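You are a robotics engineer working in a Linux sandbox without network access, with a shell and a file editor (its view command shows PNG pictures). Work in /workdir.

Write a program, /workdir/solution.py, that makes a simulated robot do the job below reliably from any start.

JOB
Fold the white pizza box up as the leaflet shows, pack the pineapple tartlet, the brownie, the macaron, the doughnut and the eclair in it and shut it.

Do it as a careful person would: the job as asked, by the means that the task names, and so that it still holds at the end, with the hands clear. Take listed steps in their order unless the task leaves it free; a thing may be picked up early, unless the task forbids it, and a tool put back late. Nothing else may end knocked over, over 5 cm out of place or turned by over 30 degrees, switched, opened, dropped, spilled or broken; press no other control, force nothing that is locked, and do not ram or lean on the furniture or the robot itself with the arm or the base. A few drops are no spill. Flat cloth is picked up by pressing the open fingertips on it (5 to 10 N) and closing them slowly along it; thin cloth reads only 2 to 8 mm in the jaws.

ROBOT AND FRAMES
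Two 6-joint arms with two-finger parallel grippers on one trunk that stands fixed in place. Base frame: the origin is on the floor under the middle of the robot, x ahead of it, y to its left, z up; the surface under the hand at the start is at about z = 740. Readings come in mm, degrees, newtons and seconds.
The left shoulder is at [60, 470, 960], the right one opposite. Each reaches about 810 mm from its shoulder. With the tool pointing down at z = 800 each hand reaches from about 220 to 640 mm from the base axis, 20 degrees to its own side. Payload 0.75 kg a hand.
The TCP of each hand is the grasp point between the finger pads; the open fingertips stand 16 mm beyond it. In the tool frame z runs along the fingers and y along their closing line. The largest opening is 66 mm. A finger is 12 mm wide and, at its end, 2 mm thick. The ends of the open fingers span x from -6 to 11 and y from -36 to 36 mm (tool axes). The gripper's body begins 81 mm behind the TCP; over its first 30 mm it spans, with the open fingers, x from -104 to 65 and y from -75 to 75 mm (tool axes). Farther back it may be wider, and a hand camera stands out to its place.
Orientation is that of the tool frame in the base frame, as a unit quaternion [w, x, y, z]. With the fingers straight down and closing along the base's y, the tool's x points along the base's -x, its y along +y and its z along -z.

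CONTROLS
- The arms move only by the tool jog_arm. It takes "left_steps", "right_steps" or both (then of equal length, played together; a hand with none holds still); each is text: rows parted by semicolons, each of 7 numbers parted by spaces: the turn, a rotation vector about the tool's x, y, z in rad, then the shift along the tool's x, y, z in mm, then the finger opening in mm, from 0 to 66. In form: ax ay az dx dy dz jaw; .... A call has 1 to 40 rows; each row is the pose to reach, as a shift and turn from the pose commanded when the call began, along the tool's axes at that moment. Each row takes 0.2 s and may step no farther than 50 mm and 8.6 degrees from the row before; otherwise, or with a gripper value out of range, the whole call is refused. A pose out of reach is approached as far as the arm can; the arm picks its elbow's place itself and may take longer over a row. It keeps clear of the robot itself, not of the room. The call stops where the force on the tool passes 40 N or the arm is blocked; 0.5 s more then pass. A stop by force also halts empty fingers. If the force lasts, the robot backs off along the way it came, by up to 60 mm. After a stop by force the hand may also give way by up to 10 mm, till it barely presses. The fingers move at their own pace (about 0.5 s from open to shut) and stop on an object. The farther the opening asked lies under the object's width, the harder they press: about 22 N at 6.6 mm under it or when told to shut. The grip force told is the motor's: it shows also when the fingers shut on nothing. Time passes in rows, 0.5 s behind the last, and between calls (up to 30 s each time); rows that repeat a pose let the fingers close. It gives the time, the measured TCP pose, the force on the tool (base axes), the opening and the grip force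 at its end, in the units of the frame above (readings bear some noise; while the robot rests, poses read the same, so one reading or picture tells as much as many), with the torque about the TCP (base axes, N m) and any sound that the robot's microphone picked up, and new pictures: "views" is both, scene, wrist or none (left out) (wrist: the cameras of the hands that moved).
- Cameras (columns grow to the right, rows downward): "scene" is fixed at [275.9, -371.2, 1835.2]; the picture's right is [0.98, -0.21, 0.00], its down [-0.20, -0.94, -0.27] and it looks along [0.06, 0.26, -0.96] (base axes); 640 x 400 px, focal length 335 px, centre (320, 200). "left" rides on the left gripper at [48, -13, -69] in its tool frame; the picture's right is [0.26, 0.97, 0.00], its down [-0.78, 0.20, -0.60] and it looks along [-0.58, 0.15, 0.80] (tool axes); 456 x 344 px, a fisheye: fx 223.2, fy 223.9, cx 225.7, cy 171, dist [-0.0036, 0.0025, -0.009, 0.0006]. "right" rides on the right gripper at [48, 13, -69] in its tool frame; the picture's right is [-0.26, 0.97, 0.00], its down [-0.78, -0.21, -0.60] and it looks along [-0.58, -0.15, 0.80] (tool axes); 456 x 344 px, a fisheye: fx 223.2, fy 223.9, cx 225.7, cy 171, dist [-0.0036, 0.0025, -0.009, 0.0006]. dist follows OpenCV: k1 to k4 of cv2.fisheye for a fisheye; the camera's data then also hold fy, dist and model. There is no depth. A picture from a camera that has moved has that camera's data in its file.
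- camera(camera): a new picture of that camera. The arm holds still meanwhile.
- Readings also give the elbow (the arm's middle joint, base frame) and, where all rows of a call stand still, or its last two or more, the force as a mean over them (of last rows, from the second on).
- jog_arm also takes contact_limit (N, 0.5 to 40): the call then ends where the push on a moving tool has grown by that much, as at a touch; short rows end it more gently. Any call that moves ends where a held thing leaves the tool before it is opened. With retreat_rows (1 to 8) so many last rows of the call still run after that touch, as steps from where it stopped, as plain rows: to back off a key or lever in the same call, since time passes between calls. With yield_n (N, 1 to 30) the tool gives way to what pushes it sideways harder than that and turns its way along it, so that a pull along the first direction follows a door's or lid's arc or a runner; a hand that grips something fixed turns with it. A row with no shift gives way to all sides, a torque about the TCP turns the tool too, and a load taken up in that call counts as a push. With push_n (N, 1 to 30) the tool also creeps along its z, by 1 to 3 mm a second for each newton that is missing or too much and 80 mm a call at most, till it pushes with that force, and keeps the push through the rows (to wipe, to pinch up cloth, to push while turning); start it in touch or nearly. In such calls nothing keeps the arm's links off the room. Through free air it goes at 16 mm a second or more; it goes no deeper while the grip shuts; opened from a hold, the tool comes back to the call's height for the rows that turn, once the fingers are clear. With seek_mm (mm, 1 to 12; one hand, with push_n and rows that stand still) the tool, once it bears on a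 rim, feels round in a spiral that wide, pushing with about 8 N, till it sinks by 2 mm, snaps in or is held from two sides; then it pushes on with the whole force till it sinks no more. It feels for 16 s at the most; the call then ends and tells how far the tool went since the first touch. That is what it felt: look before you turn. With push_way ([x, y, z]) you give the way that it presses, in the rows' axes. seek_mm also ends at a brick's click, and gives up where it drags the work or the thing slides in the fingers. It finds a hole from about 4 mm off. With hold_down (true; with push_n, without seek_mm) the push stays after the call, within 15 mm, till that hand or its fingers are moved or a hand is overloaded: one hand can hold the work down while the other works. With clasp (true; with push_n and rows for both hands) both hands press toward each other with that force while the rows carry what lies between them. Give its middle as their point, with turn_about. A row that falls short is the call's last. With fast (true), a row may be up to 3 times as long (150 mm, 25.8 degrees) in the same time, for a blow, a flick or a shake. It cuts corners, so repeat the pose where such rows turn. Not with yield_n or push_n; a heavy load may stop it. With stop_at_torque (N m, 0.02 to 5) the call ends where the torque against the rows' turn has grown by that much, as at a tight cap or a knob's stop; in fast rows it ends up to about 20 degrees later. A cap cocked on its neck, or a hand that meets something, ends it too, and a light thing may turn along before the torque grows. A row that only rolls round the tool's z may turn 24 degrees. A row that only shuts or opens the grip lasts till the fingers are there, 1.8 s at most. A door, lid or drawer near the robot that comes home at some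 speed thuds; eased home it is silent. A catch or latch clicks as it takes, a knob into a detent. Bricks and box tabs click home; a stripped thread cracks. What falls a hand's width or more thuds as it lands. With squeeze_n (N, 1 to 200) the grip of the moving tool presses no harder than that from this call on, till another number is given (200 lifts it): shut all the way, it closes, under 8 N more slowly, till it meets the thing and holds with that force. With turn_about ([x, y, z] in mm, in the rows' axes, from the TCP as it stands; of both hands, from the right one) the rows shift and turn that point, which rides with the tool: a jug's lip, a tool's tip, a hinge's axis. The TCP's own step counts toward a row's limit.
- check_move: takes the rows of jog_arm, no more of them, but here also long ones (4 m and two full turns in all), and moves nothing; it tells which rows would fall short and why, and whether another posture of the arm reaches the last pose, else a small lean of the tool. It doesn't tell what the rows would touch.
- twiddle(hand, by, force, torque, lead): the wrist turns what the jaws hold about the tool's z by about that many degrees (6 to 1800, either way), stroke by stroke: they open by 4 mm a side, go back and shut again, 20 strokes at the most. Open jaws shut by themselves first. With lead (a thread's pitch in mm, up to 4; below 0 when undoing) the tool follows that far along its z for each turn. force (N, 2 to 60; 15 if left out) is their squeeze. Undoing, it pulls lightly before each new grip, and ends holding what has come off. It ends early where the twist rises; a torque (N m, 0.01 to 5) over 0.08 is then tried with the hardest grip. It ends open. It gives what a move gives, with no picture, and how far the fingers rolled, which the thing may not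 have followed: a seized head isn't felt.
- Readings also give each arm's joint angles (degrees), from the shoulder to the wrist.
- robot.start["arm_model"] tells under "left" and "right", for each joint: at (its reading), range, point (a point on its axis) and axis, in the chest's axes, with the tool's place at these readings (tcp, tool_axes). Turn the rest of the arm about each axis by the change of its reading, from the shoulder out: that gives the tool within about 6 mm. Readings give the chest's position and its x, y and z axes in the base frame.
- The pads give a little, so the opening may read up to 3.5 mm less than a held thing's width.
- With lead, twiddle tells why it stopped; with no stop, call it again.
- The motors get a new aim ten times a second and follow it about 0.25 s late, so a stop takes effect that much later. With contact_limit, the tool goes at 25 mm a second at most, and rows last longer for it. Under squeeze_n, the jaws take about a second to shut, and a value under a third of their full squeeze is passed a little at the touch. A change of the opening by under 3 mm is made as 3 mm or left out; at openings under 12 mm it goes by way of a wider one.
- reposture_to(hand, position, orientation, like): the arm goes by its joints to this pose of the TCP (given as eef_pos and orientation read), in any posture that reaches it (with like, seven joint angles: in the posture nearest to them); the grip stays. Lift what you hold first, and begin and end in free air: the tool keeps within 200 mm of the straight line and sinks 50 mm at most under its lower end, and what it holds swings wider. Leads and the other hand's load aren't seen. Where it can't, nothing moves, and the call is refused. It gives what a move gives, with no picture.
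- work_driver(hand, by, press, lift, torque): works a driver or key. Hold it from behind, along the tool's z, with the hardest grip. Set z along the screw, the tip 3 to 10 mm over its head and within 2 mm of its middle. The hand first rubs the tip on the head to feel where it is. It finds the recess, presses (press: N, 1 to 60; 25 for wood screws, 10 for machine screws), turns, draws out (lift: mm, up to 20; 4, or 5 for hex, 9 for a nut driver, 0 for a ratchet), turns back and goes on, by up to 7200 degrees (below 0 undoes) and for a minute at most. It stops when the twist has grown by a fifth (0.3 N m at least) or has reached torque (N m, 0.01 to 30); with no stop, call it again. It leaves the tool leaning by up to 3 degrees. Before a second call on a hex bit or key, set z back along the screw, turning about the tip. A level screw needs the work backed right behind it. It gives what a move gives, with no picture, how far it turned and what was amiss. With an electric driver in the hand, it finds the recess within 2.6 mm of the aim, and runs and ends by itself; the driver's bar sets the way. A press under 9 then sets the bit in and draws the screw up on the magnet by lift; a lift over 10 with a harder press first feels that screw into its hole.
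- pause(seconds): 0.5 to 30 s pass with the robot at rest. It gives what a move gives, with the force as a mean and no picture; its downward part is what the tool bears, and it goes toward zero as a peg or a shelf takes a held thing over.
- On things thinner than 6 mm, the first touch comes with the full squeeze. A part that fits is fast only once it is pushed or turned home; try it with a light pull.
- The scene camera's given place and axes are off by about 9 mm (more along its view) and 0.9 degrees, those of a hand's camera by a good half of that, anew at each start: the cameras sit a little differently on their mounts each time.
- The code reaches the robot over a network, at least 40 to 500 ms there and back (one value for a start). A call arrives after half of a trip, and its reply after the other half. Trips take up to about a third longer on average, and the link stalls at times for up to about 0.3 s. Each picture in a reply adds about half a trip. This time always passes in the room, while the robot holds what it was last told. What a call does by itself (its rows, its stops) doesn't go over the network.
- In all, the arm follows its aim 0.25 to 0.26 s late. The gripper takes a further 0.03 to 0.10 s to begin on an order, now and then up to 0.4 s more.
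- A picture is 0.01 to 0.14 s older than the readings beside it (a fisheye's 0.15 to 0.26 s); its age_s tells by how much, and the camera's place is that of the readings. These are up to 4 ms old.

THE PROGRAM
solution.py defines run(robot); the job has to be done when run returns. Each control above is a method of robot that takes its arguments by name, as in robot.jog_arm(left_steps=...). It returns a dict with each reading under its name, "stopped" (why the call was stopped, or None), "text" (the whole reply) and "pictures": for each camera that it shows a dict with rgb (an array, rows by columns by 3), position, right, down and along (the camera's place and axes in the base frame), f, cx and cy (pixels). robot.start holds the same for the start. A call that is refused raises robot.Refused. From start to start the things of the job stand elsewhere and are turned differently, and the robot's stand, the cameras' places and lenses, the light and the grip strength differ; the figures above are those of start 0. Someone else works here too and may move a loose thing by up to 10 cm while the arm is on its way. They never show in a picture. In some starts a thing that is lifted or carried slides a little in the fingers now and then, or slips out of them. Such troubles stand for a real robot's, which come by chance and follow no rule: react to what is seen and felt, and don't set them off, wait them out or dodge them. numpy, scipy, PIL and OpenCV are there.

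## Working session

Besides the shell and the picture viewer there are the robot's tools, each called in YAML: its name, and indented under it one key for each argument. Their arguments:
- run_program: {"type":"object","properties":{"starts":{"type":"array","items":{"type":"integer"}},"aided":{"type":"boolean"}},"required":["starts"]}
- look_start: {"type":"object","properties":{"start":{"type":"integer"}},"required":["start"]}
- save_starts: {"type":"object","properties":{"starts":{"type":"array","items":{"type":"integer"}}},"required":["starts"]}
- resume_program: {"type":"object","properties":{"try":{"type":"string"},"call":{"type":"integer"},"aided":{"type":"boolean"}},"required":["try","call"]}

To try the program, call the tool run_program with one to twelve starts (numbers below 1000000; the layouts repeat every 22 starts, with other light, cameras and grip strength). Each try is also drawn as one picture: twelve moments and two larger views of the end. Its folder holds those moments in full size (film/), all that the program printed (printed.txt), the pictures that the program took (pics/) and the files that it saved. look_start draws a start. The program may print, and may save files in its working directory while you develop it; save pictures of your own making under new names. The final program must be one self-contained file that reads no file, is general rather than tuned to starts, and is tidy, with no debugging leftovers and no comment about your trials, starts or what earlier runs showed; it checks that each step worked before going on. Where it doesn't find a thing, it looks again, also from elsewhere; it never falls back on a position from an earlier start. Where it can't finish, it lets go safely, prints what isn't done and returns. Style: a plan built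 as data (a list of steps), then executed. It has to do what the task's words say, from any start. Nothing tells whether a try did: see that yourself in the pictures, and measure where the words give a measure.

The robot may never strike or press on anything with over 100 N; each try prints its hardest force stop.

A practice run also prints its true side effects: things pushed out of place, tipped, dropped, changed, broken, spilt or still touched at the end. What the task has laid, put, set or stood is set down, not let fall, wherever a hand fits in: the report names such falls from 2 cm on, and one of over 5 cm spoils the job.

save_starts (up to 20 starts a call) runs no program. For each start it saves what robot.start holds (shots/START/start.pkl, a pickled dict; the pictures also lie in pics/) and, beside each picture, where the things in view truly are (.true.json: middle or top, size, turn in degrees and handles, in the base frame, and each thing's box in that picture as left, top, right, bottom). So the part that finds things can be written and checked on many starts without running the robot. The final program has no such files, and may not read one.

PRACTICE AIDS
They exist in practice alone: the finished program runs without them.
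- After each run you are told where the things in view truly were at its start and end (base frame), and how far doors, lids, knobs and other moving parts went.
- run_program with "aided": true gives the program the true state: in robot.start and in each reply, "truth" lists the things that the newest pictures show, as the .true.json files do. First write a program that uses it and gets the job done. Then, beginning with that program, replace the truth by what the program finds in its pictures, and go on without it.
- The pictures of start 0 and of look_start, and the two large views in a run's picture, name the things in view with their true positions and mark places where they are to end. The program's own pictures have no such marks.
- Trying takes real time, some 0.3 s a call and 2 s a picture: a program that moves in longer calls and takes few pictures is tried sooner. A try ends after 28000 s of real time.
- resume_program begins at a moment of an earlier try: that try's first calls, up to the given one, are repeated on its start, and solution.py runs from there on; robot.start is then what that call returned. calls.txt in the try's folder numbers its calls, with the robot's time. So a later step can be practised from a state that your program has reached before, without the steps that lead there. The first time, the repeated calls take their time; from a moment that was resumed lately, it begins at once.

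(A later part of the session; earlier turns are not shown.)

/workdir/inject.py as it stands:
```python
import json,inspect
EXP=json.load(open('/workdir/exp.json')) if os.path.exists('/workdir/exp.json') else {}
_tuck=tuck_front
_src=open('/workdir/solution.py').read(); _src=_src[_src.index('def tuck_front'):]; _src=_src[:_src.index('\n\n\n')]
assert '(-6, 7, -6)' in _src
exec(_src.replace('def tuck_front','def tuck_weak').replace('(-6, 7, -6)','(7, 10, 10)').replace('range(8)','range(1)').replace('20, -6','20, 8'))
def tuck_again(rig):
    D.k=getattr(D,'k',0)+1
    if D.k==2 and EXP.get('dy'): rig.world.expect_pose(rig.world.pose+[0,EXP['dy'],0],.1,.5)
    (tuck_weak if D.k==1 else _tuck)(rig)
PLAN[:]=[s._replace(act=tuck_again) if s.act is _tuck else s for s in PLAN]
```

resume_program:
  try: "086_start67"
  call: 143
  aided: true

```text
start 67: the program ran to its end; ended at 406 s after 31 calls; force stops 0; side effects: sweets box is still touched; picture: runs/094_start67/film.png
truly, at the start (base frame, mm): white pizza box middle [431.0, -83.0, 741.0], turned 163.0 degrees; pineapple tartlet middle [525.0, 353.0, 756.0], turned 58.0 degrees; white pizza box inside top [431.0, -84.0, 743.0], turned 163.0 degrees; brownie middle [471.0, 267.0, 755.0], turned 70.0 degrees; macaron middle [459.0, 401.0, 756.0], turned 58.0 degrees; doughnut middle [388.0, 436.0, 754.0], turned 58.0 degrees; eclair middle [367.0, 333.0, 755.0], turned 66.0 degrees; white pizza box right side middle [310.0, -46.0, 741.0], turned to 0.0 degrees (shut 90.0, open 0.0); white pizza box right front ear middle [348.0, 80.0, 741.0], turned to -0.0 degrees (shut 90.0, open 0.0); white pizza box front wall middle [469.0, 44.0, 741.0], turned to -0.0 degrees (shut 90.0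, open 0.0); white pizza box wall top middle [477.0, 72.0, 741.0], turned to -0.0 degrees (shut 90.0, open 0.0); white pizza box right back ear middle [272.0, -173.0, 741.0], turned to 0.0 degrees (shut 90.0, open 0.0); white pizza box inner wall middle [486.0, 99.0, 741.0], turned to 0.0 degrees (shut 90.0, open 0.0); baking tray middle [432.0, 352.0, 746.0], turned 58.0 degrees; white pizza box back wall middle [394.0, -210.0, 741.0], turned to -0.0 degrees (shut 90.0, open 0.0); white pizza box left side middle [553.0, -119.0, 741.0], turned to 0.0 degrees (shut 90.0, open 0.0)
truly, at the end (base frame, mm): white pizza box middle [409.0, -94.0, 741.0], turned 179.0 degrees; pineapple tartlet middle [525.0, 353.0, 756.0], turned 58.0 degrees; white pizza box inside top [409.0, -95.0, 743.0], turned 179.0 degrees; brownie middle [471.0, 267.0, 755.0], turned 70.0 degrees; macaron middle [459.0, 401.0, 756.0], turned 58.0 degrees; doughnut middle [388.0, 436.0, 754.0], turned 58.0 degrees; eclair middle [367.0, 333.0, 755.0], turned 66.0 degrees; white pizza box back wall middle [408.0, -226.0, 741.0], turned to 0.1 degrees (shut 90.0, open 0.0); white pizza box left back ear middle [480.0, -198.0, 766.0], turned to 89.8 degrees (shut 90.0, open 0.0); white pizza box right back ear middle [336.0, -196.0, 766.0], turned to 90.5 degrees (shut 90.0, open 0.0); white pizza box left side middle [510.0, -95.0, 767.0], turned to 91.3 degrees (shut 90.0, open 0.0); white pizza box right side middle [309.0, -92.0, 767.0], turned to 91.4 degrees (shut 90.0, open 0.0); white pizza box inner wall middle [411.0, 6.0, 769.0], turned to 99.7 degrees (shut 90.0, open 0.0); white pizza box wall top middle [411.0, 10.0, 793.0], turned to 79.3 degrees (shut 90.0, open 0.0); white pizza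 box front wall middle [411.0, 13.0, 767.0], turned to 89.6 degrees (shut 90.0, open 0.0); white pizza box lid middle [406.0, -353.0, 742.0], turned to -0.1 degrees (shut 90.0, open 0.0)
truly, parts that move: white pizza box right side turns from 90 (shut) to 0 (open) degrees: 0 at the start, 0 to 92 on the way, 91.4 at the end; white pizza box right front ear turns from 90 (shut) to 0 (open) degrees: -0 at the start, -0 to 91 on the way, 89.6 at the end; white pizza box front wall turns from 90 (shut) to 0 (open) degrees: -0 at the start, -0 to 89.7 on the way, 89.6 at the end; white pizza box wall top turns from 90 (shut) to 0 (open) degrees: -0 at the start, -0 to 97.5 on the way, 79.3 at the end; white pizza box right back ear turns from 90 (shut) to 0 (open) degrees: 0 at the start, 0 to 90.6 on the way, 90.5 at the end; white pizza box inner wall turns from 90 (shut) to 0 (open) degrees: 0 at the start, 0 to 106.9 on the way, 99.7 at the end; white pizza box back wall turns from 90 (shut) to 0 (open) degrees: -0 at the start, -0 to 0.1 on the way, 0.1 at the end; white pizza box left side turns from 90 (shut) to 0 (open) degrees: 0 at the start, 0 to 91.7 on the way, 91.3 at the end
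#152 Trouble with "roll the inner wall over until its tabs click": the tabs have not clicked home
end t406 cpu2 11 steps
```

```bash
cd /workdir && grep -v "park\|sync\|let_go" runs/094_start67/log.txt | cut -c1-200
```

```text
== STEP roll the inner wall over until its tabs click at call 143
#144 t339 roll_front:1473 |l -1,173,59 off -1,2,0 w51/51 F -7,5,6
#145 t344 roll_front:1474 |l 3,75,28 off 3,2,2 w34/33 F -8,11,8 front=88 top=97 inner=41 frontEarN=91
#146 t347  |l 0,109,16 off 0,-2,4 w43/44 F 0,-2,8 P410,-93,-1 frontEarF=90
#147 t349  |l -1,108,18 off -1,-1,6 w22/17 F -7,13,4 P411,-93,-1 inner=63
#148 t352  |l -1,110,14 off -1,0,2 w20/20 F -8,13,2 top=70 inner=107
#149 t354  |l -1,118,73 off -1,0,1 w30/30 F 0,1,-7
  see 152 l+r 127 0.78 m92 [410.8 -89.8  -1.1] err [-0.2  3.2 -0.1] top=86~7(70) inner=91~7(107) 0.2s
PRINT Trouble with "roll the inner wall over until its tabs click": the tabs have not clicked home
#154 t363 release:1067 |r 1,-39,6 off 2,1,2 w0/0 F -2,-3,-6 P410,-93,-1
  see 160 l+r+s 405 0.79 m307 [410.6 -89.5  -1. ] err [0.6 3.5 0. ] top=85~7(70) inner=90~7(106) 0.1s
== FAILED roll the inner wall over until its tabs click
== STEP roll the inner wall over until its tabs click at call 160
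#161 t376 hold:1087 |r -1,-44,73 off -1,-2,-1 w66/66 F -1,-2,4
  see 163 l+r 161 0.75 m108 [410.  -90.   -0.9] err [-0.   3.   0.1] top=85~7(70) inner=90~7(106) 0.1s
#164 t381 hold:1091 |r -2,-42,3 off -2,0,-1 w0/0 F 4,3,19
#165 t385 tuck_front:1492 |l -2,113,61 off -2,-1,1 w44/44 F -2,4,4 P410,-94,-1
#166 t387 tuck_front:1495 |l -1,112,11 off -1,1,-1 w44/44 F 1,-4,4
#167 t389 tuck_front:1496 |l -1,109,11 off -1,0,-1 w17/17 F -11,18,3 P411,-94,-1
#168 t392 tuck_front:1501 |l -1,110,14 off -1,0,2 w20/20 F -12,18,2 P409,-93,-1 top=77 inner=102
#169 t395 tuck_front:1501 |l -1,109,12 off -1,-1,0 w20/20 F -12,19,4 P410,-94,-1 top=79 inner=100 heard: click, click
#170 t397 tuck_front:1504 |l -1,118,73 off -1,0,1 w30/30 F 0,-1,-7
#171 t402 tuck_front:1509 |l 1,103,75 off 1,1,1 w0/0 F 0,0,-7
  see 174 l+r 129 0.76 m86 [409.4 -90.1  -0.7] err [0.4 3.9 0.3] top=87~2(79) inner=92~2(100) 0.1s
```

```bash
cd /workdir && : > inject.py && rm -f exp.json && python build.py && cp solution.py cand_095.py && rm -rf cand_core_095 && cp -r core cand_core_095 && diff keep_solution_085.py solution.py; timeout 500 python dry.py 11 10 2>&1 | tail -15 | cut -c1-200; cmp solution.py cand_095.py
```

```text
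2078 lines; long: []
1452c1452
<     """Stands the front wall up between the fingers and rolls the inner wall over the ears."""
---
>     """Stands the front wall up between the fingers and rolls the inner wall over the ears.
1454c1454,1457
<     def astride(front, roll, off, push=0.0, **more):
---
>     The fingertip wipes toward the free edge meanwhile: pulled taut, the card bends at the wall's top first.
>     """
> 
>     def astride(front, roll, push=0.0, wider=0.0, **more):
1457c1460,1462
<         span = on_panel(rig, 'inner', (0, 199, -CARD / 2),
---
>         spot = 0, np.interp(roll, [first + 30, 140], [193, 204])
>         off = wider + np.interp(roll, [36, 60, 140], [8, 5, 1])
>         span = on_panel(rig, 'inner', (*spot, -CARD / 2),
1460c1465
<         return touching(rig, arm, 'inner', angles, (0, 199), R, min(52, length(span) - 2), -1, push=push,
---
>         return touching(rig, arm, 'inner', angles, spot, R, min(52, length(span) - 2), -1, push=push,
1464,1467c1469,1471
<     front, roll = world.angles['front'], world.angles['top'] + world.angles['inner']
<     path = [(55, 20, 8), (70, 28, 8), (85, 36, 8), (88, 60, 5, 1), (88, 80, 4, 2), (88, 100, 3, 4), (89, 120, 2, 6),
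<             (89, 140, 1, 6)]
<     ready = astride(front, roll, 10)
---
>     front, first = world.angles['front'], min(100, world.angles['top'] + world.angles['inner'])
>     path = [(55, 20, 0), (70, 28, 0), (85, 36, 0), (88, 60, 1), (88, 80, 2), (88, 100, 4), (89, 120, 6), (89, 140, 6)]
>     ready = astride(front, first, wider=2)
1470c1474
<     arm.go(*[astride(max(front, a), max(roll, b), *rest) for a, b, *rest in path])
---
>     arm.go(*[astride(max(front, a), max(first, b), push) for a, b, push in path])
1492a1497,1498
>     if arm.width > 30:
>         raise Trouble('the inner wall is caught by its edge')
   157 push_lid 270 | right body 7 rail/lip 14/19
find the pastries 585
pack the pineapple tartlet 593
pack the brownie 610
pack the macaron 631
pack the doughnut 648
pack the eclair 666
look over the packed box 688
shut the lid 699
   203 push_lid 270 | right body -2 rail/lip 12/20
   206 swing_lid_over 291 | right body 0 forearm/lip 5/6
   208 shut_lid 301 | right body -32 wrist/lid 6/15
   212 shut_lid 306 | right body -18 mount/lid 0/2
The box is folded, packed and shut.
11 time 751 calls 214 pics 106 cpu 10
```

```bash
cd /workdir && cat runs/0{65,66,78,83}_start*/log.txt | grep "tuck_front" | grep -o "w[0-9]*/17" | sort | uniq -c
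```

```text
      2 w20/17
      3 w21/17
     24 w22/17
      9 w23/17
```

run_program:
  starts: [72,73,74,75,76,77,78,79,80,81,82,83]

```text
start 72: the program ran to its end; ended at 838 s after 365 calls; force stops 0; side effects: none; picture: runs/095_start72/film.png
truly, at the start (base frame, mm): white pizza box middle [371.0, -109.0, 741.0], turned -177.0 degrees; pineapple tartlet middle [319.0, 292.0, 756.0], turned -105.0 degrees; white pizza box inside top [371.0, -110.0, 743.0], turned -177.0 degrees; brownie middle [346.0, 390.0, 755.0], turned -93.0 degrees; macaron middle [395.0, 264.0, 756.0], turned -105.0 degrees; doughnut middle [473.0, 251.0, 754.0], turned -105.0 degrees; eclair middle [464.0, 355.0, 755.0], turned -97.0 degrees; white pizza box right front ear middle [237.0, 17.0, 741.0], turned to -0.0 degrees (shut 90.0, open 0.0); white pizza box front wall middle [364.0, 24.0, 741.0], turned to -0.0 degrees (shut 90.0, open 0.0); white pizza box wall top middle [362.0, 52.0, 741.0], turned to -0.0 degrees (shut 90.0, open 0.0); baking tray middle [407.0, 319.0, 746.0], turned -105.0 degrees; white pizza box inner wall middle [361.0, 81.0, 741.0], turned to 0.0 degrees (shut 90.0, open 0.0); white pizza box right side middle [244.0, -115.0, 741.0], turned to 0.0 degrees (shut 90.0, open 0.0); white pizza box left front ear middle [491.0, 31.0, 741.0], turned to -0.0 degrees (shut 90.0, open 0.0); white pizza box left side middle [498.0, -102.0, 741.0], turned to 0.0 degrees (shut 90.0, open 0.0); white pizza box right back ear middle [251.0, -247.0, 741.0], turned to 0.0 degrees (shut 90.0, open 0.0)
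truly, at the end (base frame, mm): white pizza box inside top [418.0, 8.0, 743.0], turned 177.0 degrees; white pizza box wall top middle [424.0, 113.0, 793.0], turned to 83.1 degrees (shut 90.0, open 0.0); white pizza box front wall middle [424.0, 116.0, 767.0], turned to 89.5 degrees (shut 90.0, open 0.0); white pizza box inner wall middle [423.0, 109.0, 768.0], turned to 96.1 degrees (shut 90.0, open 0.0); baking tray middle [407.0, 319.0, 746.0], turned -105.0 degrees; white pizza box back wall middle [412.0, -97.0, 767.0], turned to 90.2 degrees (shut 90.0, open 0.0); white pizza box lid middle [418.0, 4.0, 789.0], turned to 91.6 degrees (shut 90.0, open 0.0); white pizza box right side middle [317.0, 15.0, 767.0], turned to 91.0 degrees (shut 90.0, open 0.0); white pizza box left side middle [519.0, 4.0, 767.0], turned to 91.2 degrees (shut 90.0, open 0.0); leaflet middle [733.0, 136.0, 873.0], turned -95.0 degrees
truly, parts that move: white pizza box right front ear turns from 90 (shut) to 0 (open) degrees: -0 at the start, -60.6 to 172 on the way, 89.6 at the end; white pizza box front wall turns from 90 (shut) to 0 (open) degrees: -0 at the start, -0.2 to 90.3 on the way, 89.5 at the end; white pizza box wall top turns from 90 (shut) to 0 (open) degrees: -0 at the start, -0 to 98.5 on the way, 83.1 at the end; white pizza box inner wall turns from 90 (shut) to 0 (open) degrees: 0 at the start, 0 to 99.3 on the way, 96.1 at the end; white pizza box right side turns from 90 (shut) to 0 (open) degrees: 0 at the start, 0 to 155.7 on the way, 91 at the end; white pizza box left front ear turns from 90 (shut) to 0 (open) degrees: -0 at the start, -73.8 to 169.4 on the way, 89.6 at the end; white pizza box left side turns from 90 (shut) to 0 (open) degrees: 0 at the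 start, 0 to 159.7 on the way, 91.2 at the end; white pizza box right back ear turns from 90 (shut) to 0 (open) degrees: 0 at the start, -60.5 to 169.1 on the way, 90 at the end
The box is folded, packed and shut.

start 73: the program ran to its end; ended at 771 s after 336 calls; force stops 0; side effects: none; picture: runs/095_start73/film.png
truly, at the start (base frame, mm): white pizza box middle [410.0, -76.0, 741.0], turned 152.0 degrees; pineapple tartlet middle [351.0, 369.0, 756.0], turned -161.0 degrees; white pizza box inside top [409.0, -77.0, 743.0], turned 152.0 degrees; brownie middle [448.0, 402.0, 755.0], turned -149.0 degrees; macaron middle [372.0, 291.0, 756.0], turned -161.0 degrees; doughnut middle [405.0, 218.0, 754.0], turned -161.0 degrees; eclair middle [486.0, 285.0, 755.0], turned -153.0 degrees; white pizza box right side middle [298.0, -15.0, 741.0], turned to 0.0 degrees (shut 90.0, open 0.0); white pizza box right front ear middle [361.0, 101.0, 741.0], turned to 0.0 degrees (shut 90.0, open 0.0); white pizza box front wall middle [473.0, 41.0, 741.0], turned to -0.0 degrees (shut 90.0, open 0.0); white pizza box wall top middle [487.0, 66.0, 741.0], turned to -0.0 degrees (shut 90.0, open 0.0); white pizza box right back ear middle [236.0, -131.0, 741.0], turned to 0.0 degrees (shut 90.0, open 0.0); white pizza box back wall middle [347.0, -192.0, 741.0], turned to -0.0 degrees (shut 90.0, open 0.0); white pizza box inner wall middle [500.0, 91.0, 741.0], turned to 0.0 degrees (shut 90.0, open 0.0); baking tray middle [424.0, 312.0, 746.0], turned -161.0 degrees; white pizza box left side middle [522.0, -136.0, 741.0], turned to 0.0 degrees (shut 90.0, open 0.0)
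truly, at the end (base frame, mm): white pizza box wall top middle [414.0, 115.0, 793.0], turned to 86.1 degrees (shut 90.0, open 0.0); white pizza box front wall middle [414.0, 118.0, 767.0], turned to 89.5 degrees (shut 90.0, open 0.0); white pizza box inner wall middle [414.0, 111.0, 768.0], turned to 93.1 degrees (shut 90.0, open 0.0); baking tray middle [424.0, 311.0, 746.0], turned -161.0 degrees; white pizza box back wall middle [409.0, -95.0, 767.0], turned to 89.7 degrees (shut 90.0, open 0.0); white pizza box lid middle [411.0, 6.0, 789.0], turned to 92.2 degrees (shut 90.0, open 0.0); white pizza box right lid wing middle [316.0, 12.0, 769.0], turned to 93.9 degrees (shut 90.0, open 0.0); white pizza box right side middle [311.0, 14.0, 767.0], turned to 91.3 degrees (shut 90.0, open 0.0); white pizza box left side middle [513.0, 9.0, 767.0], turned to 90.1 degrees (shut 90.0, open 0.0); leaflet middle [724.0, 240.0, 873.0], turned -96.0 degrees
truly, parts that move: white pizza box right side turns from 90 (shut) to 0 (open) degrees: 0 at the start, 0 to 159.5 on the way, 91.3 at the end; white pizza box right front ear turns from 90 (shut) to 0 (open) degrees: 0 at the start, -73.3 to 168.7 on the way, 89.6 at the end; white pizza box front wall turns from 90 (shut) to 0 (open) degrees: -0 at the start, -0.2 to 90.5 on the way, 89.5 at the end; white pizza box wall top turns from 90 (shut) to 0 (open) degrees: -0 at the start, -0 to 98.1 on the way, 86.1 at the end; white pizza box right back ear turns from 90 (shut) to 0 (open) degrees: 0 at the start, -73.3 to 169.9 on the way, 89.6 at the end; white pizza box back wall turns from 90 (shut) to 0 (open) degrees: -0 at the start, -0 to 90.5 on the way, 89.7 at the end; white pizza box inner wall turns from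 90 (shut) to 0 (open) degrees: 0 at the start, 0 to 99.4 on the way, 93.1 at the end; white pizza box left side turns from 90 (shut) to 0 (open) degrees: 0 at the start, 0 to 158.8 on the way, 90.1 at the end
The box is folded, packed and shut.

start 74: the program ran to its end; ended at 856 s after 363 calls; force stops 0; side effects: none; picture: runs/095_start74/film.png
truly, at the start (base frame, mm): white pizza box middle [409.0, -105.0, 741.0], turned 142.0 degrees; pineapple tartlet middle [312.0, 332.0, 756.0], turned -138.0 degrees; white pizza box inside top [408.0, -106.0, 743.0], turned 142.0 degrees; brownie middle [387.0, 401.0, 755.0], turned -126.0 degrees; macaron middle [362.0, 268.0, 756.0], turned -138.0 degrees; doughnut middle [421.0, 215.0, 754.0], turned -138.0 degrees; eclair middle [469.0, 309.0, 755.0], turned -130.0 degrees; white pizza box right side middle [309.0, -26.0, 741.0], turned to 0.0 degrees (shut 90.0, open 0.0); white pizza box right front ear middle [392.0, 78.0, 741.0], turned to 0.0 degrees (shut 90.0, open 0.0); white pizza box right back ear middle [228.0, -129.0, 741.0], turned to 0.0 degrees (shut 90.0, open 0.0); white pizza box front wall middle [491.0, -1.0, 741.0], turned to -0.0 degrees (shut 90.0, open 0.0); white pizza box back wall middle [327.0, -208.0, 741.0], turned to -0.0 degrees (shut 90.0, open 0.0); white pizza box wall top middle [509.0, 22.0, 741.0], turned to -0.0 degrees (shut 90.0, open 0.0); white pizza box inner wall middle [527.0, 44.0, 741.0], turned to 0.0 degrees (shut 90.0, open 0.0); baking tray middle [401.0, 308.0, 746.0], turned -138.0 degrees; white pizza box right lid wing middle [154.0, -238.0, 741.0], turned to 0.0 degrees (shut 90.0, open 0.0)
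truly, at the end (base frame, mm): white pizza box inside top [413.0, 2.0, 743.0], turned 179.0 degrees; white pizza box wall top middle [415.0, 107.0, 793.0], turned to 82.2 degrees (shut 90.0, open 0.0); white pizza box front wall middle [415.0, 110.0, 767.0], turned to 89.5 degrees (shut 90.0, open 0.0); white pizza box inner wall middle [415.0, 103.0, 768.0], turned to 96.9 degrees (shut 90.0, open 0.0); baking tray middle [401.0, 308.0, 746.0], turned -138.0 degrees; white pizza box back wall middle [411.0, -103.0, 767.0], turned to 90.1 degrees (shut 90.0, open 0.0); white pizza box lid middle [413.0, -1.0, 790.0], turned to 91.6 degrees (shut 90.0, open 0.0); white pizza box right lid wing middle [318.0, 3.0, 769.0], turned to 93.8 degrees (shut 90.0, open 0.0); white pizza box right side middle [312.0, 6.0, 767.0], turned to 91.2 degrees (shut 90.0, open 0.0); white pizza box left side middle [514.0, 1.0, 767.0], turned to 91.2 degrees (shut 90.0, open 0.0); leaflet middle [720.0, 177.0, 873.0], turned -82.0 degrees
truly, parts that move: white pizza box right side turns from 90 (shut) to 0 (open) degrees: 0 at the start, 0 to 156.3 on the way, 91.2 at the end; white pizza box right front ear turns from 90 (shut) to 0 (open) degrees: 0 at the start, -62.9 to 172 on the way, 89.6 at the end; white pizza box right back ear turns from 90 (shut) to 0 (open) degrees: 0 at the start, -62.9 to 169.2 on the way, 89.8 at the end; white pizza box front wall turns from 90 (shut) to 0 (open) degrees: -0 at the start, -0.2 to 90.3 on the way, 89.5 at the end; white pizza box back wall turns from 90 (shut) to 0 (open) degrees: -0 at the start, -0 to 90.5 on the way, 90.1 at the end; white pizza box wall top turns from 90 (shut) to 0 (open) degrees: -0 at the start, -0 to 98.3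 on the way, 82.2 at the end; white pizza box inner wall turns from 90 (shut) to 0 (open) degrees: 0 at the start, 0 to 99.1 on the way, 96.9 at the end; white pizza box right lid wing turns from 90 (shut) to 0 (open) degrees: 0 at the start, 0 to 172 on the way, 93.8 at the end
The box is folded, packed and shut.

start 75: the program ran to its end; ended at 911 s after 372 calls; force stops 0; side effects: none; picture: runs/095_start75/film.png
truly, at the start (base frame, mm): white pizza box middle [496.0, -24.0, 741.0], turned -173.0 degrees; pineapple tartlet middle [490.0, 360.0, 756.0], turned 89.0 degrees; white pizza box inside top [496.0, -26.0, 743.0], turned -173.0 degrees; brownie middle [489.0, 258.0, 755.0], turned 101.0 degrees; macaron middle [409.0, 367.0, 756.0], turned 89.0 degrees; doughnut middle [330.0, 359.0, 754.0], turned 89.0 degrees; eclair middle [366.0, 261.0, 755.0], turned 97.0 degrees; white pizza box right side middle [370.0, -41.0, 741.0], turned to 0.0 degrees (shut 90.0, open 0.0); white pizza box right front ear middle [353.0, 91.0, 741.0], turned to -0.0 degrees (shut 90.0, open 0.0); white pizza box right back ear middle [387.0, -171.0, 741.0], turned to 0.0 degrees (shut 90.0, open 0.0); white pizza box front wall middle [479.0, 107.0, 741.0], turned to -0.0 degrees (shut 90.0, open 0.0); white pizza box wall top middle [475.0, 135.0, 741.0], turned to -0.0 degrees (shut 90.0, open 0.0); white pizza box inner wall middle [472.0, 164.0, 741.0], turned to 0.0 degrees (shut 90.0, open 0.0); white pizza box back wall middle [513.0, -156.0, 741.0], turned to -0.0 degrees (shut 90.0, open 0.0); baking tray middle [411.0, 311.0, 746.0], turned 89.0 degrees; white pizza box right lid wing middle [414.0, -300.0, 741.0], turned to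 0.0 degrees (shut 90.0, open 0.0)
truly, at the end (base frame, mm): white pizza box inside top [426.0, 7.0, 743.0], turned 177.0 degrees; white pizza box wall top middle [432.0, 112.0, 793.0], turned to 87.5 degrees (shut 90.0, open 0.0); white pizza box front wall middle [432.0, 115.0, 767.0], turned to 89.4 degrees (shut 90.0, open 0.0); baking tray middle [411.0, 311.0, 746.0], turned 89.0 degrees; white pizza box inner wall middle [431.0, 108.0, 768.0], turned to 91.7 degrees (shut 90.0, open 0.0); white pizza box lid flap middle [431.0, 104.0, 765.0], turned to 87.4 degrees (shut 90.0, open 0.0); white pizza box back wall middle [420.0, -98.0, 767.0], turned to 89.2 degrees (shut 90.0, open 0.0); white pizza box lid middle [426.0, 3.0, 789.0], turned to 92.7 degrees (shut 90.0, open 0.0); white pizza box right side middle [325.0, 14.0, 767.0], turned to 90.0 degrees (shut 90.0, open 0.0); white pizza box right lid wing middle [330.0, 11.0, 769.0], turned to 94.2 degrees (shut 90.0, open 0.0); white pizza box left side middle [527.0, 3.0, 767.0], turned to 90.8 degrees (shut 90.0, open 0.0); leaflet middle [782.0, 196.0, 873.0], turned -77.0 degrees
truly, parts that move: white pizza box right side turns from 90 (shut) to 0 (open) degrees: 0 at the start, 0 to 157.1 on the way, 90 at the end; white pizza box right front ear turns from 90 (shut) to 0 (open) degrees: -0 at the start, -65 to 168.9 on the way, 89.6 at the end; white pizza box right back ear turns from 90 (shut) to 0 (open) degrees: 0 at the start, -64.9 to 172 on the way, 89.6 at the end; white pizza box front wall turns from 90 (shut) to 0 (open) degrees: -0 at the start, -0.2 to 89.7 on the way, 89.4 at the end; white pizza box wall top turns from 90 (shut) to 0 (open) degrees: -0 at the start, -0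 to 97.8 on the way, 87.5 at the end; white pizza box inner wall turns from 90 (shut) to 0 (open) degrees: 0 at the start, 0 to 99.2 on the way, 91.7 at the end; white pizza box back wall turns from 90 (shut) to 0 (open) degrees: -0 at the start, -0 to 90.5 on the way, 89.2 at the end; white pizza box right lid wing turns from 90 (shut) to 0 (open) degrees: 0 at the start, 0 to 172 on the way, 94.2 at the end
The box is folded, packed and shut.

start 76: the program ran to its end; ended at 773 s after 324 calls; force stops 0; side effects: none; picture: runs/095_start76/film.png
truly, at the start (base frame, mm): white pizza box middle [426.0, -47.0, 741.0], turned 176.0 degrees; pineapple tartlet middle [353.0, 271.0, 756.0], turned -76.0 degrees; white pizza box inside top [426.0, -49.0, 743.0], turned 176.0 degrees; brownie middle [329.0, 370.0, 755.0], turned -64.0 degrees; macaron middle [433.0, 284.0, 756.0], turned -76.0 degrees; doughnut middle [508.0, 310.0, 754.0], turned -76.0 degrees; eclair middle [449.0, 397.0, 755.0], turned -68.0 degrees; white pizza box right side middle [299.0, -37.0, 741.0], turned to 0.0 degrees (shut 90.0, open 0.0); white pizza box right front ear middle [310.0, 95.0, 741.0], turned to -0.0 degrees (shut 90.0, open 0.0); white pizza box front wall middle [436.0, 85.0, 741.0], turned to -0.0 degrees (shut 90.0, open 0.0); white pizza box wall top middle [439.0, 113.0, 741.0], turned to -0.0 degrees (shut 90.0, open 0.0); white pizza box right back ear middle [289.0, -169.0, 741.0], turned to 0.0 degrees (shut 90.0, open 0.0); white pizza box inner wall middle [441.0, 142.0, 741.0], turned to 0.0 degrees (shut 90.0, open 0.0); white pizza box back wall middle [416.0, -179.0, 741.0], turned to -0.0 degrees (shut 90.0, open 0.0);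 white pizza box left side middle [553.0, -57.0, 741.0], turned to 0.0 degrees (shut 90.0, open 0.0); white pizza box left front ear middle [563.0, 75.0, 741.0], turned to -0.0 degrees (shut 90.0, open 0.0)
truly, at the end (base frame, mm): white pizza box wall top middle [414.0, 115.0, 793.0], turned to 82.6 degrees (shut 90.0, open 0.0); white pizza box front wall middle [414.0, 119.0, 767.0], turned to 89.5 degrees (shut 90.0, open 0.0); white pizza box inner wall middle [413.0, 111.0, 768.0], turned to 96.5 degrees (shut 90.0, open 0.0); baking tray middle [417.0, 338.0, 746.0], turned -76.0 degrees; white pizza box back wall middle [408.0, -95.0, 767.0], turned to 90.4 degrees (shut 90.0, open 0.0); white pizza box lid middle [411.0, 7.0, 789.0], turned to 91.5 degrees (shut 90.0, open 0.0); white pizza box right side middle [310.0, 14.0, 767.0], turned to 91.2 degrees (shut 90.0, open 0.0); white pizza box left side middle [512.0, 9.0, 767.0], turned to 91.2 degrees (shut 90.0, open 0.0); leaflet middle [708.0, 260.0, 873.0], turned -86.0 degrees
truly, parts that move: white pizza box right side turns from 90 (shut) to 0 (open) degrees: 0 at the start, 0 to 159.1 on the way, 91.2 at the end; white pizza box right front ear turns from 90 (shut) to 0 (open) degrees: -0 at the start, -72.1 to 171.6 on the way, 89.6 at the end; white pizza box front wall turns from 90 (shut) to 0 (open) degrees: -0 at the start, -0.2 to 90 on the way, 89.5 at the end; white pizza box wall top turns from 90 (shut) to 0 (open) degrees: -0 at the start, -0 to 98.5 on the way, 82.6 at the end; white pizza box right back ear turns from 90 (shut) to 0 (open) degrees: 0 at the start, -72 to 168.5 on the way, 89.9 at the end; white pizza box inner wall turns from 90 (shut) to 0 (open) degrees: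 0 at the start, -0.5 to 99.4 on the way, 96.5 at the end; white pizza box back wall turns from 90 (shut) to 0 (open) degrees: -0 at the start, -0 to 90.5 on the way, 90.4 at the end; white pizza box left side turns from 90 (shut) to 0 (open) degrees: 0 at the start, 0 to 158.9 on the way, 91.2 at the end
The box is folded, packed and shut.

start 77: the program ran to its end; ended at 854 s after 330 calls; force stops 0; side effects: none; picture: runs/095_start77/film.png
truly, at the start (base frame, mm): white pizza box middle [420.0, -24.0, 741.0], turned -175.0 degrees; pineapple tartlet middle [354.0, 276.0, 756.0], turned -95.0 degrees; white pizza box inside top [420.0, -26.0, 743.0], turned -175.0 degrees; brownie middle [363.0, 378.0, 755.0], turned -83.0 degrees; macaron middle [434.0, 263.0, 756.0], turned -95.0 degrees; doughnut middle [513.0, 264.0, 754.0], turned -95.0 degrees; eclair middle [485.0, 365.0, 755.0], turned -87.0 degrees; white pizza box right side middle [293.0, -35.0, 741.0], turned to 0.0 degrees (shut 90.0, open 0.0); white pizza box right front ear middle [282.0, 97.0, 741.0], turned to -0.0 degrees (shut 90.0, open 0.0); white pizza box right back ear middle [304.0, -166.0, 741.0], turned to 0.0 degrees (shut 90.0, open 0.0); white pizza box front wall middle [408.0, 108.0, 741.0], turned to -0.0 degrees (shut 90.0, open 0.0); white pizza box back wall middle [431.0, -156.0, 741.0], turned to -0.0 degrees (shut 90.0, open 0.0); white pizza box wall top middle [406.0, 137.0, 741.0], turned to -0.0 degrees (shut 90.0, open 0.0); white pizza box left side middle [546.0, -13.0, 741.0], turned to 0.0 degrees (shut 90.0, open 0.0); white pizza box inner wall middle [403.0, 165.0, 741.0], turned to 0.0 degrees (shut 90.0, open 0.0); baking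 tray middle [436.0, 319.0, 746.0], turned -95.0 degrees
truly, at the end (base frame, mm): white pizza box wall top middle [418.0, 115.0, 793.0], turned to 81.4 degrees (shut 90.0, open 0.0); white pizza box front wall middle [418.0, 118.0, 767.0], turned to 89.5 degrees (shut 90.0, open 0.0); white pizza box inner wall middle [418.0, 111.0, 768.0], turned to 97.7 degrees (shut 90.0, open 0.0); baking tray middle [436.0, 319.0, 746.0], turned -95.0 degrees; white pizza box back wall middle [409.0, -95.0, 767.0], turned to 89.3 degrees (shut 90.0, open 0.0); white pizza box lid middle [413.0, 6.0, 789.0], turned to 92.6 degrees (shut 90.0, open 0.0); white pizza box right side middle [313.0, 16.0, 767.0], turned to 91.3 degrees (shut 90.0, open 0.0); white pizza box left side middle [515.0, 7.0, 767.0], turned to 90.2 degrees (shut 90.0, open 0.0); leaflet middle [707.0, 218.0, 873.0], turned -88.0 degrees
truly, parts that move: white pizza box right side turns from 90 (shut) to 0 (open) degrees: 0 at the start, 0 to 159.2 on the way, 91.3 at the end; white pizza box right front ear turns from 90 (shut) to 0 (open) degrees: -0 at the start, -72.3 to 169 on the way, 89.6 at the end; white pizza box right back ear turns from 90 (shut) to 0 (open) degrees: 0 at the start, -72.3 to 167.4 on the way, 89.6 at the end; white pizza box front wall turns from 90 (shut) to 0 (open) degrees: -0 at the start, -0.1 to 90.5 on the way, 89.5 at the end; white pizza box back wall turns from 90 (shut) to 0 (open) degrees: -0 at the start, -0 to 90.5 on the way, 89.3 at the end; white pizza box wall top turns from 90 (shut) to 0 (open) degrees: -0 at the start, -0 to 98.4 on the way, 81.4 at the end; white pizza box left side turns from 90 (shut) to 0 (open) degrees: 0 at the start, 0 to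 158.3 on the way, 90.2 at the end; white pizza box inner wall turns from 90 (shut) to 0 (open) degrees: 0 at the start, -0.3 to 99.4 on the way, 97.7 at the end
The box is folded, packed and shut.

start 78: the program ran to its end; ended at 918 s after 339 calls; force stops 0; side effects: none; picture: runs/095_start78/film.png
truly, at the start (base frame, mm): white pizza box middle [364.0, -58.0, 741.0], turned -167.0 degrees; pineapple tartlet middle [326.0, 397.0, 756.0], turned -166.0 degrees; white pizza box inside top [364.0, -60.0, 743.0], turned -167.0 degrees; brownie middle [425.0, 421.0, 755.0], turned -154.0 degrees; macaron middle [339.0, 317.0, 756.0], turned -166.0 degrees; doughnut middle [366.0, 242.0, 754.0], turned -166.0 degrees; eclair middle [452.0, 301.0, 755.0], turned -158.0 degrees; white pizza box front wall middle [334.0, 71.0, 741.0], turned to -0.0 degrees (shut 90.0, open 0.0); white pizza box right front ear middle [211.0, 42.0, 741.0], turned to -0.0 degrees (shut 90.0, open 0.0); white pizza box wall top middle [328.0, 99.0, 741.0], turned to -0.0 degrees (shut 90.0, open 0.0); white pizza box right side middle [240.0, -87.0, 741.0], turned to 0.0 degrees (shut 90.0, open 0.0); white pizza box inner wall middle [322.0, 126.0, 741.0], turned to 0.0 degrees (shut 90.0, open 0.0); baking tray middle [393.0, 333.0, 746.0], turned -166.0 degrees; white pizza box left front ear middle [458.0, 99.0, 741.0], turned to -0.0 degrees (shut 90.0, open 0.0); white pizza box left side middle [488.0, -30.0, 741.0], turned to 0.0 degrees (shut 90.0, open 0.0); white pizza box back wall middle [394.0, -187.0, 741.0], turned to -0.0 degrees (shut 90.0, open 0.0)
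truly, at the end (base frame, mm): white pizza box inside top [415.0, 11.0, 743.0], turned 179.0 degrees; white pizza box wall top middle [417.0, 117.0, 793.0], turned to 81.4 degrees (shut 90.0, open 0.0); white pizza box front wall middle [417.0, 120.0, 767.0], turned to 89.5 degrees (shut 90.0, open 0.0); white pizza box inner wall middle [417.0, 113.0, 768.0], turned to 97.7 degrees (shut 90.0, open 0.0); baking tray middle [393.0, 333.0, 746.0], turned -166.0 degrees; white pizza box back wall middle [414.0, -93.0, 767.0], turned to 90.3 degrees (shut 90.0, open 0.0); white pizza box lid middle [415.0, 8.0, 789.0], turned to 91.5 degrees (shut 90.0, open 0.0); white pizza box right lid wing middle [320.0, 12.0, 769.0], turned to 94.6 degrees (shut 90.0, open 0.0); white pizza box right side middle [314.0, 14.0, 767.0], turned to 91.3 degrees (shut 90.0, open 0.0); white pizza box left side middle [516.0, 12.0, 767.0], turned to 91.2 degrees (shut 90.0, open 0.0); leaflet middle [726.0, 159.0, 873.0], turned -76.0 degrees
truly, parts that move: white pizza box front wall turns from 90 (shut) to 0 (open) degrees: -0 at the start, -0.1 to 89.9 on the way, 89.5 at the end; white pizza box right front ear turns from 90 (shut) to 0 (open) degrees: -0 at the start, -72.9 to 171.1 on the way, 89.6 at the end; white pizza box wall top turns from 90 (shut) to 0 (open) degrees: -0 at the start, -0 to 98.1 on the way, 81.4 at the end; white pizza box right side turns from 90 (shut) to 0 (open) degrees: 0 at the start, 0 to 159.4 on the way, 91.3 at the end; white pizza box inner wall turns from 90 (shut) to 0 (open) degrees: 0 at the start, 0 to 99.3 on the way, 97.7 at the end; white pizza box left front ear turns from 90 (shut) to 0 (open) degrees: -0 at the start, -72.5 to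 171.8 on the way, 89.6 at the end; white pizza box left side turns from 90 (shut) to 0 (open) degrees: 0 at the start, 0 to 159.3 on the way, 91.2 at the end; white pizza box back wall turns from 90 (shut) to 0 (open) degrees: -0 at the start, -0 to 90.5 on the way, 90.3 at the end
The box is folded, packed and shut.

start 79: the program ran to its end; ended at 944 s after 359 calls; force stops 0; side effects: none; picture: runs/095_start79/film.png
truly, at the start (base frame, mm): white pizza box middle [428.0, -79.0, 741.0], turned 163.0 degrees; pineapple tartlet middle [416.0, 412.0, 756.0], turned 165.0 degrees; white pizza box inside top [428.0, -80.0, 743.0], turned 163.0 degrees; brownie middle [514.0, 385.0, 755.0], turned 177.0 degrees; macaron middle [388.0, 336.0, 756.0], turned 165.0 degrees; doughnut middle [375.0, 257.0, 754.0], turned 165.0 degrees; eclair middle [479.0, 267.0, 755.0], turned 173.0 degrees; white pizza box right side middle [307.0, -41.0, 741.0], turned to 0.0 degrees (shut 90.0, open 0.0); white pizza box right front ear middle [346.0, 85.0, 741.0], turned to -0.0 degrees (shut 90.0, open 0.0); white pizza box front wall middle [467.0, 48.0, 741.0], turned to -0.0 degrees (shut 90.0, open 0.0); white pizza box right back ear middle [268.0, -167.0, 741.0], turned to 0.0 degrees (shut 90.0, open 0.0); baking tray middle [443.0, 324.0, 746.0], turned 165.0 degrees; white pizza box wall top middle [476.0, 75.0, 741.0], turned to -0.0 degrees (shut 90.0, open 0.0); white pizza box inner wall middle [484.0, 102.0, 741.0], turned to 0.0 degrees (shut 90.0, open 0.0); white pizza box back wall middle [389.0, -205.0, 741.0], turned to -0.0 degrees (shut 90.0, open 0.0); white pizza box left side middle [550.0, -116.0, 741.0], turned to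 0.0 degrees (shut 90.0, open 0.0)
truly, at the end (base frame, mm): white pizza box wall top middle [418.0, 114.0, 793.0], turned to 84.2 degrees (shut 90.0, open 0.0); white pizza box front wall middle [418.0, 117.0, 767.0], turned to 89.5 degrees (shut 90.0, open 0.0); white pizza box inner wall middle [418.0, 110.0, 768.0], turned to 95.0 degrees (shut 90.0, open 0.0); baking tray middle [443.0, 324.0, 746.0], turned 165.0 degrees; white pizza box back wall middle [413.0, -96.0, 767.0], turned to 90.5 degrees (shut 90.0, open 0.0); white pizza box lid middle [415.0, 6.0, 789.0], turned to 91.4 degrees (shut 90.0, open 0.0); white pizza box right side middle [314.0, 13.0, 767.0], turned to 91.2 degrees (shut 90.0, open 0.0); white pizza box left side middle [516.0, 8.0, 767.0], turned to 90.8 degrees (shut 90.0, open 0.0); leaflet middle [734.0, 263.0, 873.0], turned -77.0 degrees
truly, parts that move: white pizza box right side turns from 90 (shut) to 0 (open) degrees: 0 at the start, 0 to 159.6 on the way, 91.2 at the end; white pizza box right front ear turns from 90 (shut) to 0 (open) degrees: -0 at the start, -73.7 to 167.4 on the way, 89.6 at the end; white pizza box front wall turns from 90 (shut) to 0 (open) degrees: -0 at the start, -0.2 to 90.3 on the way, 89.5 at the end; white pizza box right back ear turns from 90 (shut) to 0 (open) degrees: 0 at the start, -73.7 to 169 on the way, 90 at the end; white pizza box wall top turns from 90 (shut) to 0 (open) degrees: -0 at the start, -0 to 97.8 on the way, 84.2 at the end; white pizza box inner wall turns from 90 (shut) to 0 (open) degrees: 0 at the start, 0 to 99.6 on the way, 95 at the end; white pizza box back wall turns from 90 (shut) to 0 (open) degrees: -0 at the start, -0 to 90.5 on the way, 90.5 at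 the end; white pizza box left side turns from 90 (shut) to 0 (open) degrees: 0 at the start, 0 to 159.5 on the way, 90.8 at the end
The box is folded, packed and shut.

start 80: the program ran to its end; ended at 879 s after 361 calls; force stops 0; side effects: none; picture: runs/095_start80/film.png
truly, at the start (base frame, mm): white pizza box middle [362.0, -108.0, 741.0], turned 179.0 degrees; pineapple tartlet middle [432.0, 231.0, 756.0], turned -4.0 degrees; white pizza box inside top [362.0, -110.0, 743.0], turned 179.0 degrees; brownie middle [330.0, 238.0, 755.0], turned 8.0 degrees; macaron middle [444.0, 312.0, 756.0], turned -4.0 degrees; doughnut middle [441.0, 391.0, 754.0], turned -4.0 degrees; eclair middle [341.0, 361.0, 755.0], turned 4.0 degrees; white pizza box right front ear middle [238.0, 28.0, 741.0], turned to -0.0 degrees (shut 90.0, open 0.0); white pizza box front wall middle [365.0, 24.0, 741.0], turned to -0.0 degrees (shut 90.0, open 0.0); white pizza box right side middle [235.0, -105.0, 741.0], turned to 0.0 degrees (shut 90.0, open 0.0); white pizza box wall top middle [366.0, 53.0, 741.0], turned to -0.0 degrees (shut 90.0, open 0.0); white pizza box inner wall middle [367.0, 82.0, 741.0], turned to 0.0 degrees (shut 90.0, open 0.0); white pizza box left front ear middle [492.0, 21.0, 741.0], turned to -0.0 degrees (shut 90.0, open 0.0); white pizza box left side middle [489.0, -111.0, 741.0], turned to 0.0 degrees (shut 90.0, open 0.0); white pizza box right back ear middle [232.0, -236.0, 741.0], turned to 0.0 degrees (shut 90.0, open 0.0); white pizza box back wall middle [358.0, -240.0, 741.0], turned to -0.0 degrees (shut 90.0, open 0.0)
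truly, at the end (base frame, mm): white pizza box wall top middle [417.0, 115.0, 793.0], turned to 82.0 degrees (shut 90.0, open 0.0); white pizza box front wall middle [417.0, 119.0, 767.0], turned to 89.5 degrees (shut 90.0, open 0.0); white pizza box inner wall middle [417.0, 111.0, 768.0], turned to 97.1 degrees (shut 90.0, open 0.0); baking tray middle [387.0, 312.0, 746.0], turned -4.0 degrees; white pizza box back wall middle [415.0, -95.0, 767.0], turned to 90.0 degrees (shut 90.0, open 0.0); white pizza box lid middle [416.0, 7.0, 789.0], turned to 91.9 degrees (shut 90.0, open 0.0); white pizza box right side middle [315.0, 13.0, 767.0], turned to 91.2 degrees (shut 90.0, open 0.0); white pizza box left side middle [518.0, 11.0, 767.0], turned to 89.7 degrees (shut 90.0, open 0.0); leaflet middle [710.0, 214.0, 873.0], turned -85.0 degrees
truly, parts that move: white pizza box right front ear turns from 90 (shut) to 0 (open) degrees: -0 at the start, -69.8 to 170.5 on the way, 89.6 at the end; white pizza box front wall turns from 90 (shut) to 0 (open) degrees: -0 at the start, -0.2 to 89.8 on the way, 89.5 at the end; white pizza box right side turns from 90 (shut) to 0 (open) degrees: 0 at the start, 0 to 158.4 on the way, 91.2 at the end; white pizza box wall top turns from 90 (shut) to 0 (open) degrees: -0 at the start, -0 to 97.4 on the way, 82 at the end; white pizza box inner wall turns from 90 (shut) to 0 (open) degrees: 0 at the start, 0 to 99.3 on the way, 97.1 at the end; white pizza box left front ear turns from 90 (shut) to 0 (open) degrees: -0 at the start, -61.4 to 168.1 on the way, 89.6 at the end; white pizza box left side turns from 90 (shut) to 0 (open) degrees: 0 at the start, 0 to 156.3 on the way, 89.7 at the end; white pizza box right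 back ear turns from 90 (shut) to 0 (open) degrees: 0 at the start, -69.7 to 170.4 on the way, 89.8 at the end
The box is folded, packed and shut.

start 81: the program ran to its end; ended at 868 s after 351 calls; force stops 0; side effects: none; picture: runs/095_start81/film.png
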